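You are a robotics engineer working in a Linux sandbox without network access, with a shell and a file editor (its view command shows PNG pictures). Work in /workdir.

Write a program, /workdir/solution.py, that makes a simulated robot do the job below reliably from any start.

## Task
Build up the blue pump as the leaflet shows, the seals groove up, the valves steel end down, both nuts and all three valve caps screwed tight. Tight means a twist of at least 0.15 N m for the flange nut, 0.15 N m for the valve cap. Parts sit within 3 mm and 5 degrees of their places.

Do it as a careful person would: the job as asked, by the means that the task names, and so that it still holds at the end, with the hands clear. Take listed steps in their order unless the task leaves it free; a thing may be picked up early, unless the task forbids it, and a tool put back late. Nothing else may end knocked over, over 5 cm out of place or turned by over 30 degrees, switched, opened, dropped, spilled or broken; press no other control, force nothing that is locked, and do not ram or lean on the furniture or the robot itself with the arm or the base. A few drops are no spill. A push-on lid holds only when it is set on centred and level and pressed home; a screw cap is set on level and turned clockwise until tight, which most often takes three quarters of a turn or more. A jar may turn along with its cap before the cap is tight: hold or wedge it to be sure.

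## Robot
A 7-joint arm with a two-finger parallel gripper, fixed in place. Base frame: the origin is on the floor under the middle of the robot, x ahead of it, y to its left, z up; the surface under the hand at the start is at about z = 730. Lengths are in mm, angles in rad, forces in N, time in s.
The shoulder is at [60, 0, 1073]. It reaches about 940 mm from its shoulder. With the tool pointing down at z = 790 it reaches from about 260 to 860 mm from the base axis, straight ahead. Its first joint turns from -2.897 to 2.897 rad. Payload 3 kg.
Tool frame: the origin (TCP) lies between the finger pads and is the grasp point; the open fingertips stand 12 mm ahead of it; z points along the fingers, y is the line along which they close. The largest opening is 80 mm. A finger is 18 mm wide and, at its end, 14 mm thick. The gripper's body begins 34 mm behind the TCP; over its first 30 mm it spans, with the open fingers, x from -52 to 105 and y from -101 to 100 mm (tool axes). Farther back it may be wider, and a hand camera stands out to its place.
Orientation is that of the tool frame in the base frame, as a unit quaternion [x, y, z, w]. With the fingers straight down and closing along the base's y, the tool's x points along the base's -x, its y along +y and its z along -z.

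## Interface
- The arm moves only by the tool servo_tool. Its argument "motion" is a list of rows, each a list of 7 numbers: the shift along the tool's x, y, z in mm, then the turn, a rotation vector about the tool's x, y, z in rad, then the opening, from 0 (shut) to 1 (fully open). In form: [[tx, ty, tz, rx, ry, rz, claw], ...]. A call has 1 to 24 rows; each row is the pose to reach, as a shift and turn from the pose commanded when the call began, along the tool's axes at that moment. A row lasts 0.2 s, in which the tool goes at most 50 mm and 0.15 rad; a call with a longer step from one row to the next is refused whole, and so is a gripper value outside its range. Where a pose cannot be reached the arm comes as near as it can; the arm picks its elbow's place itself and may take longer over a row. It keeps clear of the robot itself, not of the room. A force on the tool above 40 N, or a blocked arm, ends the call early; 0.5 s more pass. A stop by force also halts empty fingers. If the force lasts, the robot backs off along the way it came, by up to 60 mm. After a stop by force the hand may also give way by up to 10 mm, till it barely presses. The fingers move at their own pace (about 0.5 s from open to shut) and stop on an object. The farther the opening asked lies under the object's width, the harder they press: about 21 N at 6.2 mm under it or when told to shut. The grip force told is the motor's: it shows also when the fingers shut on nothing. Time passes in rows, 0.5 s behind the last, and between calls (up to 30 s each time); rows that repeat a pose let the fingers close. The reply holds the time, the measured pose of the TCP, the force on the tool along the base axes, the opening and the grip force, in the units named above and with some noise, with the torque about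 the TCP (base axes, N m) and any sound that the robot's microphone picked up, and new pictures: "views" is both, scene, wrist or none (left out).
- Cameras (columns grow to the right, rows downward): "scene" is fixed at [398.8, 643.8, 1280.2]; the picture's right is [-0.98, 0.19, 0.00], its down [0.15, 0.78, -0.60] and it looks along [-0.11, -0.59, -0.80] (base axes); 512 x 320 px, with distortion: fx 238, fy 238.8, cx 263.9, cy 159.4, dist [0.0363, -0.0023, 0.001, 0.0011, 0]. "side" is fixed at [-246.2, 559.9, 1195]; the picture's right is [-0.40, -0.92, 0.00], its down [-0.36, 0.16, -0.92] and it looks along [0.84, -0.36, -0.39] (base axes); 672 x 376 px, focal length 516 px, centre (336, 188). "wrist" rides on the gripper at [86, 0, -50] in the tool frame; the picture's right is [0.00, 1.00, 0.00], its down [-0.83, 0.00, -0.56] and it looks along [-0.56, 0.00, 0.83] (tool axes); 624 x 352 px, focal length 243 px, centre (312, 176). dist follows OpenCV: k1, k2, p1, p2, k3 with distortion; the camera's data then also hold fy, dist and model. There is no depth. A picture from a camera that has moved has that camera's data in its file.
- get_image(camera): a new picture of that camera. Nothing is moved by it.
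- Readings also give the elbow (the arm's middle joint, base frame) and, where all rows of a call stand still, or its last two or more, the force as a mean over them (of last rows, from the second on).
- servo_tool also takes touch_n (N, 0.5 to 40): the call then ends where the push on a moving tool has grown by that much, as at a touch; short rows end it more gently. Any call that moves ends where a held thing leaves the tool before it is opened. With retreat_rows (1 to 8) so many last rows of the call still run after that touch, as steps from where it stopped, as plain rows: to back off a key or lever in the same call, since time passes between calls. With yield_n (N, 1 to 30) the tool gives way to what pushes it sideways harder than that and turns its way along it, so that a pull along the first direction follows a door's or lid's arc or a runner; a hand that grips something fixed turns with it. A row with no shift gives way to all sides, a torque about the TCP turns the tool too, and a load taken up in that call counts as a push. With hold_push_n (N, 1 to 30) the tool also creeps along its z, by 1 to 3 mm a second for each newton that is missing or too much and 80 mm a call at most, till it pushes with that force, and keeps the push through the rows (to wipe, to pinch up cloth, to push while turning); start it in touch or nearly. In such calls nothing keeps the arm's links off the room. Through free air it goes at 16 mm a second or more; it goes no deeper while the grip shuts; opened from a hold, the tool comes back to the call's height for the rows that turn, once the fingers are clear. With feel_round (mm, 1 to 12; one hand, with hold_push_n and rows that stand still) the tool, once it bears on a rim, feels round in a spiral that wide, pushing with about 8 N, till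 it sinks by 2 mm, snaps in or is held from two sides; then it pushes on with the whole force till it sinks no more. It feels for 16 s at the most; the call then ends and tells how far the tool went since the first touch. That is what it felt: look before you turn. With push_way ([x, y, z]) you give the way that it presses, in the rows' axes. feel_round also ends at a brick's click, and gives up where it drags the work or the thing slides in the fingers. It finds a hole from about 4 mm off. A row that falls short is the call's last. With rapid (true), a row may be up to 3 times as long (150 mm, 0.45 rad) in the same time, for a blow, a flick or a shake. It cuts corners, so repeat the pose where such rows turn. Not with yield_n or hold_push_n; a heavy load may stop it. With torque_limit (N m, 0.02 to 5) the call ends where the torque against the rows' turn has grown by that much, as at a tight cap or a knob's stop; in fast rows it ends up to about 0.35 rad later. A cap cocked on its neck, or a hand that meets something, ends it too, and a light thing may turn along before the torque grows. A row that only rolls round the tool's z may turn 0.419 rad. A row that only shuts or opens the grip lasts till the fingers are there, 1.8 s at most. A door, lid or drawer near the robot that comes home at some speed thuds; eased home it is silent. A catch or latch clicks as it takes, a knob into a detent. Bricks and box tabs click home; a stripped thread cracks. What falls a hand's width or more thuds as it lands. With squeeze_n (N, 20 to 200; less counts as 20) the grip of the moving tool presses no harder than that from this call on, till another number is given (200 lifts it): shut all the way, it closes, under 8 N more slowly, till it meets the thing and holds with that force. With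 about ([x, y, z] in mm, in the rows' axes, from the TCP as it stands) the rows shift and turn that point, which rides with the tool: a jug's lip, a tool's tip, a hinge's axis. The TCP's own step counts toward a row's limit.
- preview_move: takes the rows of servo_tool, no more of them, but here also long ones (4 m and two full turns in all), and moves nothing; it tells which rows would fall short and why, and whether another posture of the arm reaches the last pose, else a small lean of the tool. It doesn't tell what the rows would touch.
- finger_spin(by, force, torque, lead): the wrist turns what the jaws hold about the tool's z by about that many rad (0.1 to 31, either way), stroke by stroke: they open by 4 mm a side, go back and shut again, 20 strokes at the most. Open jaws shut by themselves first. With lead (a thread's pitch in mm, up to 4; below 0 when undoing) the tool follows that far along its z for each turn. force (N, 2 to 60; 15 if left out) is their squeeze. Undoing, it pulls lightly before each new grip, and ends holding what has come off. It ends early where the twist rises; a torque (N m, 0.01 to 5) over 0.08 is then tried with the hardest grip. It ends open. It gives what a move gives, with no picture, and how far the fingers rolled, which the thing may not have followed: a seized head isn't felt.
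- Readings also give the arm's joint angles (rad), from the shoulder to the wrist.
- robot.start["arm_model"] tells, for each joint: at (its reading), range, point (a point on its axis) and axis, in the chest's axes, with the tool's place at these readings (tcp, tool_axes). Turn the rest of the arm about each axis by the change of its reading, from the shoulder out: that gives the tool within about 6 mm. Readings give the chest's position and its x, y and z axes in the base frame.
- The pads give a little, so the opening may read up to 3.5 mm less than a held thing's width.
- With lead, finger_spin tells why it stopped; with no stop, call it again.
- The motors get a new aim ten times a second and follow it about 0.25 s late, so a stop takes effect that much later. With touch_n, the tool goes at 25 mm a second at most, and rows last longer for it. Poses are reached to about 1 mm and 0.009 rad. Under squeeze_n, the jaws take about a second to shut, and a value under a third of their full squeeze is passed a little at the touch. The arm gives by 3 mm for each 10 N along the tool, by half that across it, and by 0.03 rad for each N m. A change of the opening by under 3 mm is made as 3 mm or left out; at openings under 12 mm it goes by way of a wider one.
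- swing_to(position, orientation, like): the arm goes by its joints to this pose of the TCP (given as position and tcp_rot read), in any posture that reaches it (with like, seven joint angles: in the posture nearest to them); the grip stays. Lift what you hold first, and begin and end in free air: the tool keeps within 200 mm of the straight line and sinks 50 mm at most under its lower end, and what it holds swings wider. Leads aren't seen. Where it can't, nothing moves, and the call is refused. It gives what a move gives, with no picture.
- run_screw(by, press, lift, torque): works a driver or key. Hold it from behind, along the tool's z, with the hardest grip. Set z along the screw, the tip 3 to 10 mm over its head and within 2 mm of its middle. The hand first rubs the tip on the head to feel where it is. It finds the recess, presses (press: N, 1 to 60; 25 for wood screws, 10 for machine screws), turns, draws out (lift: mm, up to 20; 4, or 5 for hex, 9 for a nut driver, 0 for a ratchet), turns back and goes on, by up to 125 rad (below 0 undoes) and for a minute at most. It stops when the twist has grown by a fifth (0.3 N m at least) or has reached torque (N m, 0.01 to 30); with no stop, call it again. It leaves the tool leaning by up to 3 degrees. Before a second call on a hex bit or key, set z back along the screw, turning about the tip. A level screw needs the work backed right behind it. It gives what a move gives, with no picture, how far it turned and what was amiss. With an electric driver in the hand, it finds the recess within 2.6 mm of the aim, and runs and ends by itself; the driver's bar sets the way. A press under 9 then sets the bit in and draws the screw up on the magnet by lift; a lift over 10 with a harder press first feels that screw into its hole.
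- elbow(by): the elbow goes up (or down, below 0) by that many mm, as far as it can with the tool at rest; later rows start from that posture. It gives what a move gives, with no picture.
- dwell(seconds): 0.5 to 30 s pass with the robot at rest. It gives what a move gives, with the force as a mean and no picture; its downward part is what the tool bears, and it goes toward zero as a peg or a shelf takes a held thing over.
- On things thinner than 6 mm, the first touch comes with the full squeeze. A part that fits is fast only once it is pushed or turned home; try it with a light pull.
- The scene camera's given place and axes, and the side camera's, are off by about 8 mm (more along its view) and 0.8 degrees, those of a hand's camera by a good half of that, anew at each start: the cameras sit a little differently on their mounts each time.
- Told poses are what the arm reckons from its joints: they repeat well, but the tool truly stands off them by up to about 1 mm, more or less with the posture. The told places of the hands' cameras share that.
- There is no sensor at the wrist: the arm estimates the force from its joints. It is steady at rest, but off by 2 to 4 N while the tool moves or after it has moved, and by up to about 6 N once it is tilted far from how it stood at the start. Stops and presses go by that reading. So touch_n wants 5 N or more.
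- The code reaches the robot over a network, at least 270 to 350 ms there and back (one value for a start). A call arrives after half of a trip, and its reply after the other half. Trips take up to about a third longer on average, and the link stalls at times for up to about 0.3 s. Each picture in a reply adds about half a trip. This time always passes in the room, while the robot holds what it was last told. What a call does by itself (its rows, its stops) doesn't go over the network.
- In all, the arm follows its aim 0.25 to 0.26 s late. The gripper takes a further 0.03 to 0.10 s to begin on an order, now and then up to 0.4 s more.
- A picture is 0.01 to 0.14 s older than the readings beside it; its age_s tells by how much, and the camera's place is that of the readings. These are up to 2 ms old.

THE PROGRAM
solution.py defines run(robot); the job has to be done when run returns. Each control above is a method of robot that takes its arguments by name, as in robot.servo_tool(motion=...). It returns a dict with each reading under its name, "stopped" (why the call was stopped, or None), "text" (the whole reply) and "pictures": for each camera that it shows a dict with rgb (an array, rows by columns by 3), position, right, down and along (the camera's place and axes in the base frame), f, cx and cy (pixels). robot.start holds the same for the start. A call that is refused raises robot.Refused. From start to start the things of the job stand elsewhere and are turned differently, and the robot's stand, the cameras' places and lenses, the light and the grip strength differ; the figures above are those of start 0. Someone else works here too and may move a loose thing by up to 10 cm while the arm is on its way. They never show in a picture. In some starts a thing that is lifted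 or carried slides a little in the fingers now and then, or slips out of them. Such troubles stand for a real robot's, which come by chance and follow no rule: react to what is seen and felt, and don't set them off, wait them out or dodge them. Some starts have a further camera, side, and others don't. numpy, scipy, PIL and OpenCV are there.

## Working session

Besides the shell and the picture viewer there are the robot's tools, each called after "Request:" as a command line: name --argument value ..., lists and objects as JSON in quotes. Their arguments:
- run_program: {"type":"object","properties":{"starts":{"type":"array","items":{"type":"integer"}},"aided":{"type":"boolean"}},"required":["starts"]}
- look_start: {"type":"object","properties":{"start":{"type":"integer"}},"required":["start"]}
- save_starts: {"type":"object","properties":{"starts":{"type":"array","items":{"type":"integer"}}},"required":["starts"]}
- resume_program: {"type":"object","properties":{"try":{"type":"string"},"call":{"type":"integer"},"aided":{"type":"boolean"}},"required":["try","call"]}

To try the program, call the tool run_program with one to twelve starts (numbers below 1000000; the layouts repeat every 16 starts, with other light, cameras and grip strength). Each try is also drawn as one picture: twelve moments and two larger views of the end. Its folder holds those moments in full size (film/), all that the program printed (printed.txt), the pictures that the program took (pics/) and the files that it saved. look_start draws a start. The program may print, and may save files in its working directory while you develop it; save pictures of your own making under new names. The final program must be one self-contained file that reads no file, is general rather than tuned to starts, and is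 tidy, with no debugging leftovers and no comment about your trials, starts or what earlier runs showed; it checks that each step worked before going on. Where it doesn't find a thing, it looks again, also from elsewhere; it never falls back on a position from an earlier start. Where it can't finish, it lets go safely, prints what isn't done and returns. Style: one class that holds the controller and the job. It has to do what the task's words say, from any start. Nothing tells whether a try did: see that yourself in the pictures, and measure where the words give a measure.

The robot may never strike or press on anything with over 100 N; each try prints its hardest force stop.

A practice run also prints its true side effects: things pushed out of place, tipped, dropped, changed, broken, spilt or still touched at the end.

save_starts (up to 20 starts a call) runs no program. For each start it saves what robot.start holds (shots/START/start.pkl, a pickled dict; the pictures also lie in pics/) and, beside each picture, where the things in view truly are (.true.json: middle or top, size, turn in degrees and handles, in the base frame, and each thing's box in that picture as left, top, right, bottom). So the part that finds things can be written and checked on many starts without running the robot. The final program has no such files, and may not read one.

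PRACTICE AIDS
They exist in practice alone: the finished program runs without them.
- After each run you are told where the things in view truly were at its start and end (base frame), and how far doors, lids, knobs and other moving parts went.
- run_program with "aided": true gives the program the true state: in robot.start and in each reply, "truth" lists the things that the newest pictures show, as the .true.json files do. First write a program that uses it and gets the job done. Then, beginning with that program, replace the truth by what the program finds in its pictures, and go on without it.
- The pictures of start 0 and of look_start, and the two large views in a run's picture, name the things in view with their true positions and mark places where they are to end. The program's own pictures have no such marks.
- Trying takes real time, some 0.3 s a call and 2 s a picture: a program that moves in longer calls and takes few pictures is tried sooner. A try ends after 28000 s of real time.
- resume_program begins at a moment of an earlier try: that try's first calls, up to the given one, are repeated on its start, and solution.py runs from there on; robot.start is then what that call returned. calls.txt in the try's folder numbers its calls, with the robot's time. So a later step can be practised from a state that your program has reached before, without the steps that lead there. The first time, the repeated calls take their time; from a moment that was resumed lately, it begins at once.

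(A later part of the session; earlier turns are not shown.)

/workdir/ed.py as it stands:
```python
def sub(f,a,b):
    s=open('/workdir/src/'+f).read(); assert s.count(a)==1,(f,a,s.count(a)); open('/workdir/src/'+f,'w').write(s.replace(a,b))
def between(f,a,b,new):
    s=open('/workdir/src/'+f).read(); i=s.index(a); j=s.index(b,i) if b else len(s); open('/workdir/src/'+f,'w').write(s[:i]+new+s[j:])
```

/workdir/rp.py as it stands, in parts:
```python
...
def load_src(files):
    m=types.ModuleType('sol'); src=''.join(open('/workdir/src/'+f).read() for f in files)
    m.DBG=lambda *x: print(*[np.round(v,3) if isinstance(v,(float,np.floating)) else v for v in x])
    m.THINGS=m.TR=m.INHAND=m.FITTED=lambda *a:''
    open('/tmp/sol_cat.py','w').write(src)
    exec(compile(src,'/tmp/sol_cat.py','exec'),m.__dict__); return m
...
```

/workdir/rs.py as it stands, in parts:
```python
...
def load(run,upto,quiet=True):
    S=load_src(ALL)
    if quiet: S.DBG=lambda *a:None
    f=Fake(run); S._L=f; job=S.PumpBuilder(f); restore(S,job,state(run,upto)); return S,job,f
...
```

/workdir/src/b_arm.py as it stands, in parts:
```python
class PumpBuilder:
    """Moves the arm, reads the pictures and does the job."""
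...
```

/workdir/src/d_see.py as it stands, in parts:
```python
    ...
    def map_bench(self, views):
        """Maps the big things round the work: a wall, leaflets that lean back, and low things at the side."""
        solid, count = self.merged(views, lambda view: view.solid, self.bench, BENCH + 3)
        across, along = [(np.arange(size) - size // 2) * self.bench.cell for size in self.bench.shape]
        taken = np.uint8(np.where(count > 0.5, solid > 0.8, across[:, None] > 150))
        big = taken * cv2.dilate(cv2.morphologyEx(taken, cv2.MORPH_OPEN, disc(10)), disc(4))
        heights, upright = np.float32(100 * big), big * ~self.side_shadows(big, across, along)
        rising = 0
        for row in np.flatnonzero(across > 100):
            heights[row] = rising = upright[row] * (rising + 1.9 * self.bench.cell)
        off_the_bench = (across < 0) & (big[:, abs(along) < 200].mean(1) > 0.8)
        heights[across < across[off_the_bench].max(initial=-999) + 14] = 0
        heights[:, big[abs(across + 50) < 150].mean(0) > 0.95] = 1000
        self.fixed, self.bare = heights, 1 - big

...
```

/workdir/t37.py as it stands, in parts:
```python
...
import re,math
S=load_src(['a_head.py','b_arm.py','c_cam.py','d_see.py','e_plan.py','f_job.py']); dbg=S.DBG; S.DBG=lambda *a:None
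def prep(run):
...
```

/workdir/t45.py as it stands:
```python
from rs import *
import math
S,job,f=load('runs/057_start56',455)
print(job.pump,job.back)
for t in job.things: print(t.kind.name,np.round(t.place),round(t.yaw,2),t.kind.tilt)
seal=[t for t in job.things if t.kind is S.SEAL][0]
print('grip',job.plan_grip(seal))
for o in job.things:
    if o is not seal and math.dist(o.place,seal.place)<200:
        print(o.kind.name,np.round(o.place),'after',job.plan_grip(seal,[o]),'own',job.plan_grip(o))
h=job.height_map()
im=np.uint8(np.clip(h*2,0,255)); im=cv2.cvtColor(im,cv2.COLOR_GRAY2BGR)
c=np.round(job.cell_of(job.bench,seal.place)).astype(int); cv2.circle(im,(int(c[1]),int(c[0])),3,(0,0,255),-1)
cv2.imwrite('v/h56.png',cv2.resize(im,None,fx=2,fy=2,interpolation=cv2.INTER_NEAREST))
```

```bash
cd /workdir && for r in runs/057_*; do echo "== $r"; grep -E "FAILED|MISSED|REFUSED|straighten|RIM" $r/out.txt | cut -c1-110; grep '!!' $r/out.txt | grep -v ' 2[56]\.[0-9] stopped.*left the tool' | cut -c1-140; done
```

```text
== runs/057_start100
  RIM (0, 0) 855.0
  RIM (1.3, 0) 855.5
  RIM (-1.3, 0) 855.3
  RIM (2.6, 0) 856.7
  RIM (-2.6, 0) 855.5
  !! 301 [513.1, 481.3, 743.7] 24.2 stopped in row 4: the held thing left the tool; the commanded pose is 
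== runs/057_start102
straighten 151 [-1.75  0.71  0.93  1.97 -0.75  0.86 -1.2 ]
  RIM (0, 0) 855.5
  RIM (1.3, 0) 858.7
  RIM (-1.3, 0) 855.9
  RIM (2.6, 0) 859.4
  RIM (-2.6, 0) 861.0
  RIM (0, 1) 855.5
  RIM (0, -1) 855.6
  RIM (3.9, 0) 860.2
  RIM (-3.9, 0) 860.7
FAILED nut 92.0 550
FAILED cap -50.0 781
straighten 994 [ 0.27  0.87 -1.05  2.39  1.32  0.75  0.55]
  !! 772 [197.7, -552.7, 792.9] 0.0 stopped in row 1: the held thing left the tool; the commanded pose is 
== runs/057_start103
FAILED retainer -50.0 137
FAILED nut -92.0 492
straighten 492 [-1.64  0.38  1.22  2.48 -0.65  0.61 -1.46]
  RIM (0, 0) 854.9
  RIM (0, 0) 854.4
  RIM (1.3, 0) 857.6
  RIM (-1.3, 0) 857.5
  RIM (2.6, 0) 858.7
  RIM (-2.6, 0) 858.8
  RIM (0, 1) 854.7
  RIM (0, -1) 858.3
  RIM (3.9, 0) 859.7
  RIM (-3.9, 0) 859.5
FAILED nut 92.0 693
  !! 121 [367.5, 173.3, 801.4] 0.0 stopped in row 2: the held thing left the tool; the commanded pose is 
  !! 300 [597.6, 230.6, 743.7] 24.5 stopped in row 4: the held thing left the tool; the commanded pose is 
  !! 480 [540.9, -338.2, 780.4] 0.0 stopped in row 1: the held thing left the tool; the commanded pose is 
== runs/057_start105
straighten 292 [-0.93 -0.45  2.56  2.64  1.16  0.27 -1.65]
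FAILED cap -50.0 735
  !! 149 [359.3, 654.6, 758.9] 0.0 stopped in row 3: the held thing left the tool; the commanded pose is 
  !! 727 [531.0, 551.6, 839.8] 0.0 stopped in row 3: the held thing left the tool; the commanded pose is 
  !! 844 [479.8, 484.2, 794.6] 0.0 stopped in row 6: the held thing left the tool; the commanded pose is 
== runs/057_start110
  RIM (0, 0) 855.2
  RIM (1.3, 0) 855.0
  RIM (-1.3, 0) 854.9
  RIM (2.6, 0) 856.7
FAILED valve 0.0 602
  !! 593 [621.9, 64.0, 791.0] 0.0 stopped in row 4: the held thing left the tool; the commanded pose is 
== runs/057_start112
  RIM (0, 0) 855.4
  RIM (1.3, 0) 855.6
FAILED valve -50.0 682
straighten 725 [ 0.3   0.74  0.92  2.2  -0.98  0.7  -2.4 ]
  !! 357 [769.9, 248.2, 762.6] 0.0 stopped in row 3: the held thing left the tool; the commanded pose is 
  !! 517 [749.2, 303.3, 761.9] 0.0 stopped in row 3: the held thing left the tool; the commanded pose is 
  !! 673 [601.3, 265.3, 897.4] 0.0 stopped in row 8: the held thing left the tool; the commanded pose is 
  !! sound 673 heard: thud
== runs/057_start113
  RIM (0, 0) 855.4
  !! 266 [712.4, 251.8, 743.4] 24.6 stopped in row 2: the held thing left the tool; the commanded pose is 
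== runs/057_start115
  !! 293 [387.8, 433.4, 746.1] 24.9 stopped in row 2: the held thing left the tool; the commanded pose is 
  !! 296 [387.7, 433.4, 746.1] 24.9 stopped in row 2: the held thing left the tool; the commanded pose is 
  !! 299 [387.7, 433.4, 746.2] 24.9 stopped in row 4: the held thing left the tool; the commanded pose is 
  !! 322 [318.2, 318.7, 743.5] 24.9 stopped in row 4: the held thing left the tool; the commanded pose is 
  !! 351 [471.1, 370.3, 824.0] 20.4 stopped in row 17: the force on the tool passed its limit at 40 N (the
== runs/057_start36
straighten 313 [-0.32  0.57  0.91  2.05 -1.19  0.54 -2.  ]
  RIM (0, 0) 853.5
  RIM (1.3, 0) 856.1
  !! 281 [394.5, 317.9, 925.2] 0.0 stopped in row 5: the held thing left the tool; the commanded pose is 
== runs/057_start56
FAILED dowel -92.0 86
FAILED retainer 0.0 236
  !! 70 [378.2, 600.8, 826.0] 0.0 stopped in row 3: the held thing left the tool; the commanded pose is 
  !! 223 [295.4, 558.1, 835.7] 0.0 stopped in row 3: the held thing left the tool; the commanded pose is 
== runs/057_start61
  RIM (0, 0) 854.5
  RIM (1.3, 0) 854.9
straighten 795 [-1.27 -0.52  2.37  2.62  1.21  0.38 -0.46]
  !! 277 [53.8, 438.7, 743.5] 24.8 stopped in row 2: the held thing left the tool; the commanded pose is 
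  !! 316 [412.4, 578.4, 743.8] 24.6 stopped in row 4: the held thing left the tool; the commanded pose is 
== runs/057_start73
  !! 305 [224.1, 684.0, 743.3] 22.1 stopped in row 4: the held thing left the tool; the commanded pose is 
```

```bash
cd /workdir && cat > t47.py <<'E'
from rp import *
import math
S=load_src(['a_head.py','b_arm.py','c_cam.py','d_see.py'])
files=sorted(glob.glob('v/mb_*.pkl'),key=lambda f:(int(f.split('start')[1][:-4])%16,f))
tiles=[];seen=set()
for f in files:
    got=pickle.load(open(f,'rb'))
    if not got: continue
    solid,count,fixed=got[0]
    n=int(f.split('start')[1][:-4])
    if n%16 in seen and n!=56: continue
    seen.add(n%16)
    im=np.zeros(solid.shape+(3,),np.uint8)
    im[...,1]=np.uint8(np.clip(solid,0,1)*160); im[...,0]=np.where(count>0.5,0,120); im[...,2]=np.where(fixed>20,200,0)
    im=im[:200]
    cv2.putText(im,f[5:-4],(5,190),0,0.5,(255,255,255),1)
    tiles.append(cv2.resize(im,None,fx=0.8,fy=0.8,interpolation=cv2.INTER_AREA))
while len(tiles)%4: tiles.append(tiles[0]*0)
cv2.imwrite('v/mb.png',np.vstack([np.hstack(tiles[i:i+4]) for i in range(0,len(tiles),4)]))
E
python3 t47.py
```

```text
(no output)
```

View /workdir/v/mb.png

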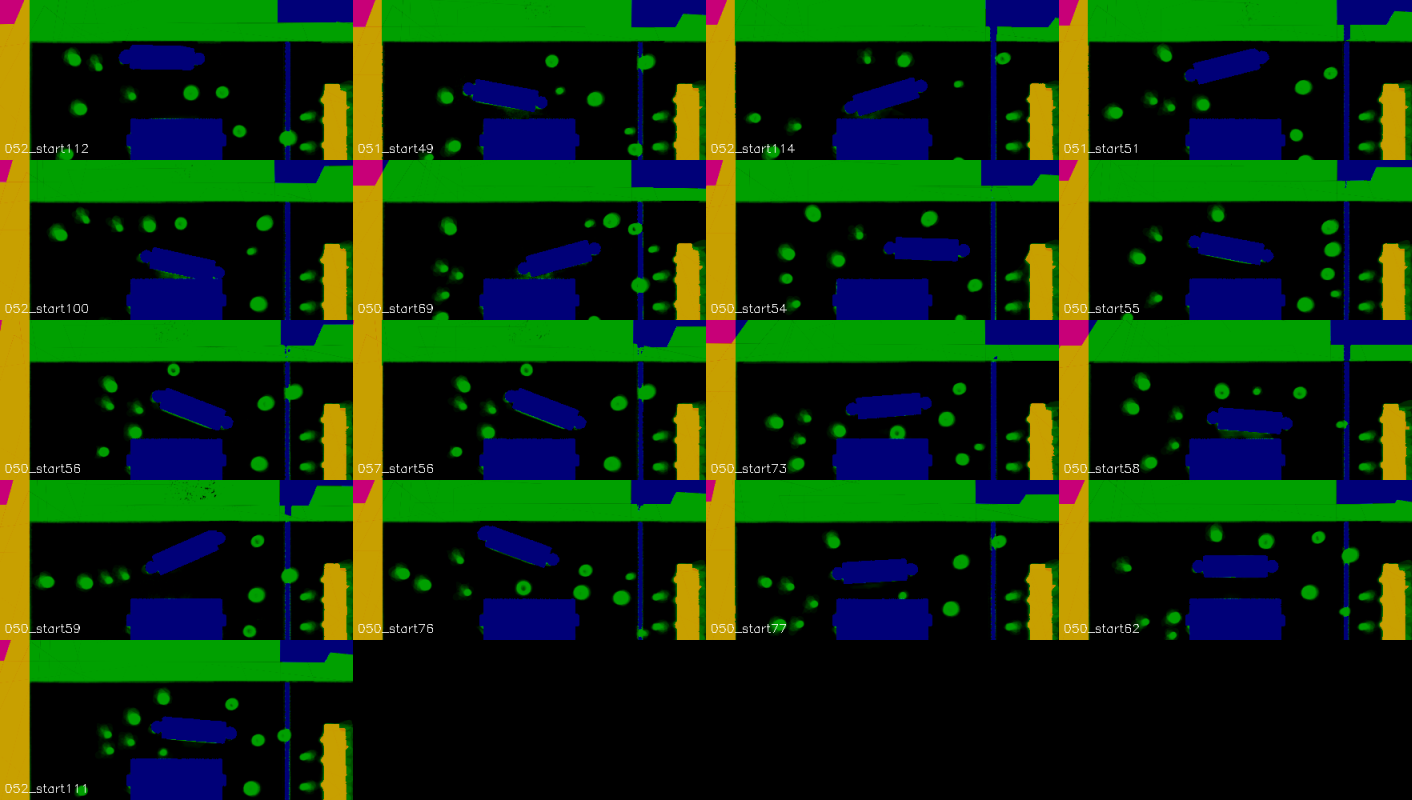

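```bash
cd /workdir && cat > t48.py <<'E'
from rp import *
import math
S=load_src(['a_head.py','b_arm.py','c_cam.py','d_see.py'])
files=sorted(glob.glob('v/mb_*.pkl'),key=lambda f:(int(f.split('start')[1][:-4])%16,f))
tiles=[]
for f in files:
    got=pickle.load(open(f,'rb'))
    row=[]
    for k,(solid,count,fixed) in enumerate(got):
        job=S.PumpBuilder.__new__(S.PumpBuilder); job.bench=types.SimpleNamespace(shape=solid.shape,cell=2.0)
        job.merged=lambda *a:(solid,count)
        job.map_bench([])
        front=lambda h:int((h[:80,45:370]>20).sum())
        row.append((front(fixed),front(job.fixed)))
        if front(fixed) or front(job.fixed):
            im=np.zeros(solid.shape+(3,),np.uint8)
            im[...,1]=np.uint8(np.clip(solid,0,1)*160); im[...,0]=np.where(count>0.5,0,120); im[...,2]=np.where(job.fixed>20,200,0)
            im=im[:200]; cv2.putText(im,f[5:-4]+' %d'%k,(5,190),0,0.5,(255,255,255),1)
            tiles.append(cv2.resize(im,None,fx=0.8,fy=0.8,interpolation=cv2.INTER_AREA))
    print(f[5:-4],row)
while len(tiles)%4: tiles.append(tiles[0]*0)
cv2.imwrite('v/mb.png',np.vstack([np.hstack(tiles[i:i+4]) for i in range(0,len(tiles),4)]))
E
python3 - <<'E'
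from ed import *
sub('d_see.py',"""        off_the_bench = (across < 0) & (big[:, abs(along) < 200].mean(1) > 0.8)
""","""        seen = (count > 0.5) & (abs(along) < 300)
        off_the_bench = (across < 0) & ((big * seen).sum(1) > 0.8 * np.maximum(seen.sum(1), 50))
""")
E
python3 t48.py
```

```text
052_start112 [(0, 0), (0, 0), (0, 0)]
057_start112 [(0, 0), (0, 0), (0, 0)]
051_start49 [(0, 0)]
052_start113 [(0, 0), (0, 0)]
057_start113 [(0, 0)]
052_start114 [(0, 0), (0, 2855)]
051_start51 [(0, 0)]
052_start115 [(0, 0)]
057_start115 [(0, 0)]
052_start100 [(0, 0), (0, 0), (0, 0)]
057_start100 [(0, 0)]
057_start36 [(0, 0), (0, 0), (0, 0)]
050_start69 [(0, 0), (0, 2955)]
050_start54 [(0, 0), (10519, 2687)]
052_start102 [(0, 0), (0, 0), (0, 0)]
057_start102 [(0, 0), (0, 0), (0, 0)]
050_start55 [(0, 0)]
052_start103 [(0, 0), (9928, 2428), (9663, 2601)]
057_start103 [(0, 0), (10604, 2912), (9588, 2765)]
050_start56 [(0, 0), (9747, 2614), (8252, 2315)]
057_start56 [(0, 0), (10264, 2872), (8251, 2095)]
050_start73 [(0, 0), (0, 0), (0, 0)]
051_start57 [(0, 0)]
052_start105 [(0, 0), (0, 0), (0, 0)]
057_start105 [(0, 0), (0, 0), (0, 0)]
057_start73 [(0, 0)]
050_start58 [(0, 0), (0, 0), (0, 3254)]
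050_start59 [(0, 0)]
050_start76 [(0, 0)]
052_start108 [(0, 0)]
050_start77 [(0, 0), (0, 0), (0, 0)]
051_start61 [(0, 0)]
052_start109 [(0, 0)]
057_start61 [(0, 0)]
050_start62 [(0, 0)]
052_start110 [(0, 0), (0, 0), (0, 0)]
057_start110 [(0, 0), (0, 0)]
052_start111 [(0, 0)]
```

View /workdir/v/mb.png

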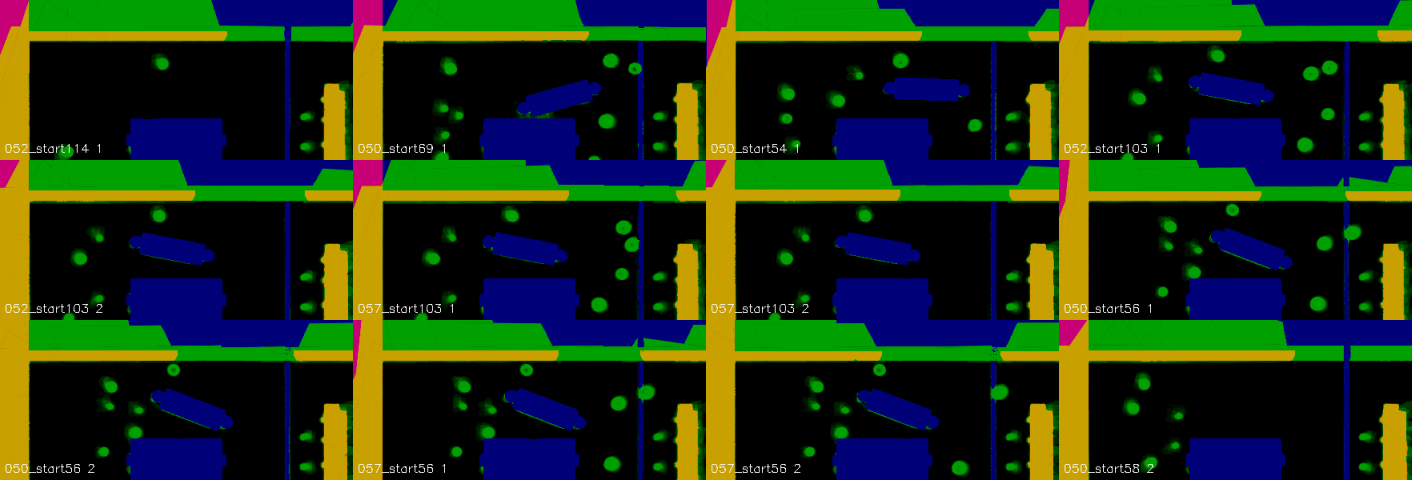

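```bash
cd /workdir && python3 - <<'E'
from ed import *
sub('d_see.py',"""((big * seen).sum(1) > 0.8 * np.maximum(seen.sum(1), 50))
        heights[across < across[off_the_bench].max(initial=-999) + 14] = 0
        heights[:, big[abs(across + 50) < 150].mean(0) > 0.95] = 1000
        self.fixed, self.bare = heights, 1 - big
""","""((taken * seen).sum(1) > 0.8 * np.maximum(seen.sum(1), 50))
        edge = across[off_the_bench].max(initial=-999)
        heights[across < edge + 14] = 0
        heights[:, big[abs(across + 50) < 150].mean(0) > 0.95] = 1000
        self.fixed, self.bare = heights, (1 - big) * (across[:, None] > edge)
""")
E
sed -i 's/^while len(tiles)%4/tiles=tiles or [np.zeros((9,9,3),np.uint8)]\nwhile len(tiles)%4/' t48.py
sed -i 's/row.append((front(fixed),front(job.fixed)))/row.append((front(job.fixed),int(np.flatnonzero(job.bare[:,100:340].mean(1)>0.5)[0]),job.bare.dtype.name))/' t48.py; python3 t48.py | cut -c1-100
```

```text
052_start112 [(0, 51, 'uint8'), (0, 51, 'uint8'), (0, 51, 'uint8')]
057_start112 [(0, 51, 'uint8'), (0, 51, 'uint8'), (0, 51, 'uint8')]
051_start49 [(0, 51, 'uint8')]
052_start113 [(0, 51, 'uint8'), (0, 51, 'uint8')]
057_start113 [(0, 51, 'uint8')]
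052_start114 [(0, 51, 'uint8'), (0, 51, 'uint8')]
051_start51 [(0, 51, 'uint8')]
052_start115 [(0, 51, 'uint8')]
057_start115 [(0, 51, 'uint8')]
052_start100 [(0, 51, 'uint8'), (0, 51, 'uint8'), (0, 51, 'uint8')]
057_start100 [(0, 51, 'uint8')]
057_start36 [(0, 51, 'uint8'), (0, 51, 'uint8'), (0, 51, 'uint8')]
050_start69 [(0, 51, 'uint8'), (0, 51, 'uint8')]
050_start54 [(0, 51, 'uint8'), (0, 51, 'uint8')]
052_start102 [(0, 51, 'uint8'), (0, 51, 'uint8'), (0, 51, 'uint8')]
057_start102 [(0, 51, 'uint8'), (0, 51, 'uint8'), (0, 51, 'uint8')]
050_start55 [(0, 51, 'uint8')]
052_start103 [(0, 51, 'uint8'), (0, 51, 'uint8'), (0, 51, 'uint8')]
057_start103 [(0, 51, 'uint8'), (0, 51, 'uint8'), (0, 51, 'uint8')]
050_start56 [(0, 51, 'uint8'), (0, 51, 'uint8'), (0, 51, 'uint8')]
057_start56 [(0, 51, 'uint8'), (0, 51, 'uint8'), (0, 51, 'uint8')]
050_start73 [(0, 51, 'uint8'), (0, 51, 'uint8'), (0, 51, 'uint8')]
051_start57 [(0, 51, 'uint8')]
052_start105 [(0, 51, 'uint8'), (0, 51, 'uint8'), (0, 51, 'uint8')]
057_start105 [(0, 51, 'uint8'), (0, 51, 'uint8'), (0, 51, 'uint8')]
057_start73 [(0, 51, 'uint8')]
050_start58 [(0, 51, 'uint8'), (0, 51, 'uint8'), (0, 51, 'uint8')]
050_start59 [(0, 51, 'uint8')]
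050_start76 [(0, 51, 'uint8')]
052_start108 [(0, 51, 'uint8')]
050_start77 [(0, 51, 'uint8'), (0, 51, 'uint8'), (0, 51, 'uint8')]
051_start61 [(0, 51, 'uint8')]
052_start109 [(0, 51, 'uint8')]
057_start61 [(0, 51, 'uint8')]
050_start62 [(0, 51, 'uint8')]
052_start110 [(0, 51, 'uint8'), (0, 51, 'uint8'), (0, 51, 'uint8')]
057_start110 [(0, 51, 'uint8'), (0, 51, 'uint8')]
052_start111 [(0, 51, 'uint8')]
```

```bash
cd /workdir && sed -i 's/^print(job.pump,job.back)/job.fixed[:58,40:]=0/' t45.py && python3 t45.py | grep -E "^grip" ; sh mk.sh && python3 -m pyflakes solution.py 2>&1 | head; cat src/c_cam.py
```

```text
grip namespace(position=array([280.054, 242.366, 743.5  ]), yaw=np.float64(0.9599310885968813), lean=array([0., 0., 0.]), opening=39, merit=np.float64(11.668159367436807), worth=12)
python3.13: No module named pyflakes
    # -------------------------------------------------------------- cameras

    def snap(self):
        """A picture from the hand camera, taken at rest."""
        picture = self.robot.get_image(camera='wrist')['pictures']['wrist']
        left, _, right = np.linalg.svd(np.stack([picture[k] for k in ('right', 'down', 'along')], 1))
        view = SimpleNamespace(
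            rgb=np.asarray(picture['rgb']), eye=np.array(picture['position'], float), axes=left @ right,
            f=picture['f'], centre=np.array([picture['cx'], picture['cy']]) - 0.5)
        view.clear = self.finger_mask(view)
        return view

    def camera(self, view, mount=None):
        """The camera's true place and its 3 x 4 projection matrix."""
        mount = self.mount if mount is None else mount
        eye = view.eye + view.axes @ mount[:3]
        f = view.f * (1 + mount[6])
        lens = np.array([[f, 0, view.centre[0]], [0, f, view.centre[1]], [0, 0, 1]])
        matrix = lens @ (view.axes @ turn(mount[3:6])).T
        return eye, np.hstack([matrix, -matrix @ eye[:, None]])

    def project(self, view, points, mount=None):
        matrix = self.camera(view, mount)[1]
        image = points @ matrix[:, :3].T + matrix[:, 3]
        return image[..., :2] / np.maximum(image[..., 2:], 1.0)

    def finger_mask(self, view):
        """1 where the fingers do not cover the picture."""
        mask = np.ones(view.rgb.shape[:2], np.uint8)
        slack = 1.5 if self.mount.any() else 8.0
        for side in (-1, 1):
            corners = [(x, side * (self.width / 2 + y), z)
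                       for x in (-10 - slack, 10 + slack)
                       for y, z in ((-slack, 12 + slack), (15 + slack, 12 + slack), (28 + slack, -18),
                                    (-slack, -40), (30 + slack, -40))]
            pixels = self.project(view, self.position + np.array(corners) @ self.axes.T)
            cv2.fillConvexPoly(mask, cv2.convexHull(np.round(pixels).astype(np.int32)), 0)
        return mask

    def grid(self, centre, half_across, half_along, cell, back=None):
        """A level grid round `centre`: rows run toward the bench's back, columns to its left."""
        back = heading(self.back if back is None else back)
        left = np.cross(UP, back)
        rows, columns = round(half_across / cell), round(half_along / cell)
        return SimpleNamespace(origin=at_height(centre, 0) - cell * (rows * back + columns * left), cell=cell,
                               down=cell * back, right=cell * left, shape=(2 * rows + 1, 2 * columns + 1))

    @staticmethod
    def place_of(grid, row, column):
        return grid.origin + row * grid.down + column * grid.right

    @staticmethod
    def cell_of(grid, points):
        offset = (points - grid.origin) / grid.cell ** 2
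        return offset @ grid.down, offset @ grid.right

    def homography(self, view, grid, z):
        plane = np.vstack([np.stack([grid.right, grid.down, grid.origin + z * UP], 1), [0, 0, 1]])
        return self.camera(view)[1] @ plane

    def flatten(self, view, image, grid, z):
        """Lays an image of this view onto the grid at height z."""
        return cv2.warpPerspective(image, self.homography(view, grid, z), grid.shape[::-1],
                                   flags=cv2.INTER_LINEAR | cv2.WARP_INVERSE_MAP)

    @staticmethod
    def nearest_edges(view, pixels, normals, reach):
        """How far along its normal each pixel has to go to lie on an edge, and whether there is one."""
        if not hasattr(view, 'smooth'):
            view.smooth = cv2.GaussianBlur(view.rgb.astype(np.float32), (0, 0), 0.6)
        steps = np.arange(-reach - 1, reach + 1.01, 0.25)
        profile = 0
        for aside in (-1, 0, 1):
            spots = (pixels + aside * normals[:, ::-1] * [1, -1])[:, None] + normals[:, None] * steps[:, None]
            spots = spots.astype(np.float32)
            profile = profile + cv2.remap(view.smooth, spots[..., 0], spots[..., 1], cv2.INTER_CUBIC) / 3
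        slope = np.linalg.norm(profile[:, 4:] - profile[:, :-4], axis=2)
        before, here, after, steps = slope[:, :-2], slope[:, 1:-1], slope[:, 2:], steps[3:-3]
        merit = np.where((here >= after) & (here > before), np.sqrt(here) * np.exp(-2 * (steps / reach) ** 2), 0)
        best = np.arange(len(pixels)), merit.argmax(1)
        fine = (before[best] - after[best]) / (2 * (before[best] - 2 * here[best] + after[best]) - 1e-9)
        found = (merit[best] > 0) & (here[best] > 1.5 + 0.04 * profile.mean((1, 2)))
        return steps[best[1]] + 0.25 * np.clip(fine, -1, 1), found

    def fit(self, views, edges, pose, slack, reaches, mount_slack=None):
        """Moves a model till its edges lie on those in the views.

        `edges(eye)` gives the model's edges in its own frame. `pose` is x, y, z, tip about x and y, and yaw;
        `slack` tells how far each may be off (0 holds it). With `mount_slack` the camera is calibrated too.
        Returns the pose and the share of the edge points in sight that were matched.
        """
        start = np.concatenate([pose, self.mount])
        slack = np.concatenate([slack, np.zeros(7) if mount_slack is None else mount_slack])
        free = np.flatnonzero(slack)
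        values, share = start.copy(), 0.0

        def axes_of(v):
            return turn([v[3], v[4], 0]) @ turn(v[5] * UP)

        def pixels_of(v, view, points):
            return self.project(view, v[:3] + points @ axes_of(v).T, v[6:])

        for reach in reaches:
            matches, in_sight = [], 0
            for view in views:
                model = edges((self.camera(view, values[6:])[0] - values[:3]) @ axes_of(values))
                pixels = pixels_of(values, view, model[:, :3])
                inside = np.all((pixels > 4) & (pixels < np.array(view.clear.shape[::-1]) - 5), 1)
                inside[inside] = view.clear[tuple(np.round(pixels[inside]).astype(int).T[::-1])] > 0
                if not inside.any():
                    continue
                model, pixels = model[inside], pixels[inside]
                tangents = pixels_of(values, view, model[:, :3] + 0.1 * model[:, 3:]) - pixels
                normals = tangents[:, ::-1] * [1, -1] / np.linalg.norm(tangents, axis=1, keepdims=True)
                offsets, found = self.nearest_edges(view, pixels, normals, reach)
                matches.append((view, model[found, :3], (pixels + normals * offsets[:, None])[found], normals[found]))
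                in_sight += len(model)

            def misfit(v):
                return np.concatenate([((pixels_of(v, view, points) - goal) * normal).sum(1)
                                       for view, points, goal, normal in matches])

            if sum(len(match[1]) for match in matches) < 8:
                return start[:6], 0.0
            error = misfit(values)
            slopes = np.stack([(misfit(values + 1e-3 * slack[k] * np.eye(13)[k]) - error) / 1e-3 for k in free], 1)
            drift = (values - start)[free] / slack[free]
            change = np.zeros(len(free))
            for _ in range(12):
                weight = 1 / (1 + ((error + slopes @ change) / (0.2 * reach)) ** 2) ** 2
                change = np.linalg.solve(slopes.T @ (slopes * weight[:, None]) + np.eye(len(free)),
                                         -slopes.T @ (weight * error) - drift)
            values[free] += change * slack[free]
            share = np.sum(abs(error + slopes @ change) < 0.8) / in_sight
        self.mount = values[6:]
        return values[:6], share

    # ----------------------------------------------------------------- pump

    def pump_guesses(self):
        """Places in the scene camera's picture with something blue amid green, the likeliest first."""
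        picture = self.robot.get_image(camera='scene')['pictures']['scene']
        cell = 4.0
        x, y = np.meshgrid(np.arange(-100, 950, cell), np.arange(-850, 850, cell), indexing='ij')
        points = np.stack([x, y, np.full_like(x, BENCH + 25)], -1).reshape(-1, 3) - picture['position']
        points = points @ np.stack([picture[k] for k in ('right', 'down', 'along')], 1)
        points[:, 2] = np.maximum(points[:, 2], 0.4 * np.linalg.norm(points[:, :2], axis=1))
        lens = np.array([[picture['f'], 0, picture['cx']], [0, picture.get('fy', picture['f']), picture['cy']],
                         [0, 0, 1]], float)
        pixels = cv2.projectPoints(points, LEVEL, LEVEL, lens, np.array(picture.get('dist', [0.0] * 5), float))[0]
        flat = cv2.remap(np.asarray(picture['rgb']), pixels.reshape(*x.shape, 2).astype(np.float32), None,
                         cv2.INTER_LINEAR)
        red, green, blue = cv2.split(np.log(cv2.GaussianBlur(flat.astype(np.float32), (0, 0), 0.7) + 6))
        bluish = ramp(blue - red, 0.15, 0.45) * ramp(blue - green, 0.03, 0.18)
        greenish = ((green - red > 0.05) & (green - blue > 0.05)).astype(np.float32)
        merit = cv2.GaussianBlur(bluish, (0, 0), 45 / cell) * cv2.GaussianBlur(greenish, (0, 0), 70 / cell) ** 2
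        merit[abs(np.hypot(x - SHOULDER[0], y) - 540) > 220] = 0
        guesses = []
        for _ in range(5):
            best = np.unravel_index(merit.argmax(), merit.shape)
            guesses.append(np.array([x[best], y[best], BENCH]))
            merit[np.hypot(x - x[best], y - y[best]) < 170] = -1
        return guesses

    def spot_pump(self, view, near):
        """The pose of the best match for a pale plate between two blue flanks."""
        grid = self.grid(near, 260, 260, 2.5, back=0.0)
        flat = self.flatten(view, view.rgb, grid, PLATE - 4).astype(np.float32)
        red, green, blue = cv2.split(np.log(cv2.GaussianBlur(flat, (0, 0), 0.7) + 6))
        light, bluish = (red + green + blue) / 3, ramp(blue - red, 0, 0.4)
        greenish = ramp(green - (red + blue) / 2, 0, 0.2)
        x, y = np.meshgrid(*[np.arange(-130, 131, grid.cell)] * 2, indexing='ij')
        best = (-np.inf,)
        for yaw in np.radians(np.arange(-90, 90, 3)):
            across, along = abs(x * math.cos(yaw) + y * math.sin(yaw)), abs(y * math.cos(yaw) - x * math.sin(yaw))
            top, sides, ends = [(zone / zone.sum()).astype(np.float32) for zone in (
                (across < 23) & (along < 106), (abs(across - 31) < 5) & (along < 75),
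                (across < 23) & (abs(along - 117) < 8))]
            merit = (cv2.filter2D(np.minimum(light, 5.0), -1, top - 0.7 * sides - 0.3 * ends)
                     + cv2.filter2D(bluish, -1, 1.5 * sides - top) - cv2.filter2D(greenish, -1, top + 0.5 * sides))
            cell = np.unravel_index(merit.argmax(), merit.shape)
            if merit[cell] > best[0]:
                best = merit[cell], np.array([*self.place_of(grid, *cell)[:2], BENCH, 0, 0, yaw])
        return best[1]

    def on_bench(self, across, along, z):
        """A point given from the pump's middle: toward the bench's back, and to its left."""
        return at_height(self.pump + across * heading(self.back) + along * heading(self.back + math.pi / 2), z)

    def set_pump(self, pose):
        self.pump = pose[:3]
        self.back = wrap(pose[5] if heading(pose[5]) @ self.pump > 0 else pose[5] + math.pi)

    def look_from(self, position, yaw, pitch=0.0):
        twist = np.clip(self.unwrap(yaw, position) - bearing(position), -1.8, 2.85)
        self.go(position, bearing(position) + twist, pitched(pitch))
        return self.snap()

    def calibrate(self, views, pose):
        """Fits the pump's pose and the camera's mount, taking the views in one by one. Starts over from
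        other guesses of the mount till the edges match."""
        chance = np.random.default_rng(0)
        best = 0.0, pose, self.mount
        for attempt in range(15):
            self.mount = 0.6 * min(attempt, 1) * MOUNT_SLACK * chance.normal(size=7)
            fitted = pose
            for count in range(1, len(views) + 1):
                fitted, share = self.fit(views[:count], pump_edges, fitted, [15, 15, 0, 0, 0, 0.05], (9, 6, 4, 3),
                                         MOUNT_SLACK)
            if share > best[0]:
                best = share, fitted, self.mount
            if attempt >= 2 and best[0] > 0.7:
                break
        share, pose, self.mount = best
        DBG('calib', attempt, pose, share, self.mount)
        if share < 0.55:
            raise RuntimeError('the hand camera could not be calibrated on the pump')
        return pose

    def find_pump(self):
        """Finds the pump and, on its edges, calibrates the hand camera."""
        self.opening = 0.0
        for guess in self.pump_guesses():
            yaw = bearing(guess)
            self.mount = np.zeros(7)
            view = self.look_from(at_height(guess - 70 * heading(yaw), 1050), yaw, 0.3)
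            pose, _ = self.fit([view], pump_edges, self.spot_pump(view, guess), [20, 20, 20, 0, 0, 0.1], (5, 3))
            pose, share = self.fit([view], pump_edges, pose, [9, 9, 9, 0.02, 0.02, 0.05], (3, 2))
            DBG('guess', guess, pose, share)
            if share > 0.5:
                break
        else:
            raise RuntimeError('the pump was not found')
        pose[2:5] = BENCH, 0, 0
        self.set_pump(pose)
        views = [view]
        for turned, across, z, pitch in ((0, -40, 960, 0.4), (-0.9, 0, 930, 0.1), (0.9, 0, 930, 0.1),
                                         (1.57, 0, 940, 0.4), (2.4, 0, 930, 0.1), (3.14, 10, 940, 0.3)):
            views.append(self.look_from(self.on_bench(across, 0, z), self.back + turned, pitch))
        pose = self.calibrate(views, pose)
        self.set_pump(pose)
        self.opening = 70.0
        for turned, along, z in ((3.14, 0, 885), (1.57, 50, 885), (1.57, 50, 848), (1.57, 0, 885), (0, 0, 885),
                                 (-1.57, 0, 885), (-1.57, -50, 848), (-1.57, -50, 885)):
            views.append(self.look_from(self.on_bench(0, along, z), self.back + turned))
        pose, share = self.fit(views[1:], pump_edges, pose, [5, 5, 0, 0, 0, 0.02], (4, 3, 2, 2, 2), MOUNT_SLACK)
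        self.set_pump(pose)
        DBG('calib', pose, share, self.mount)
        return views
```

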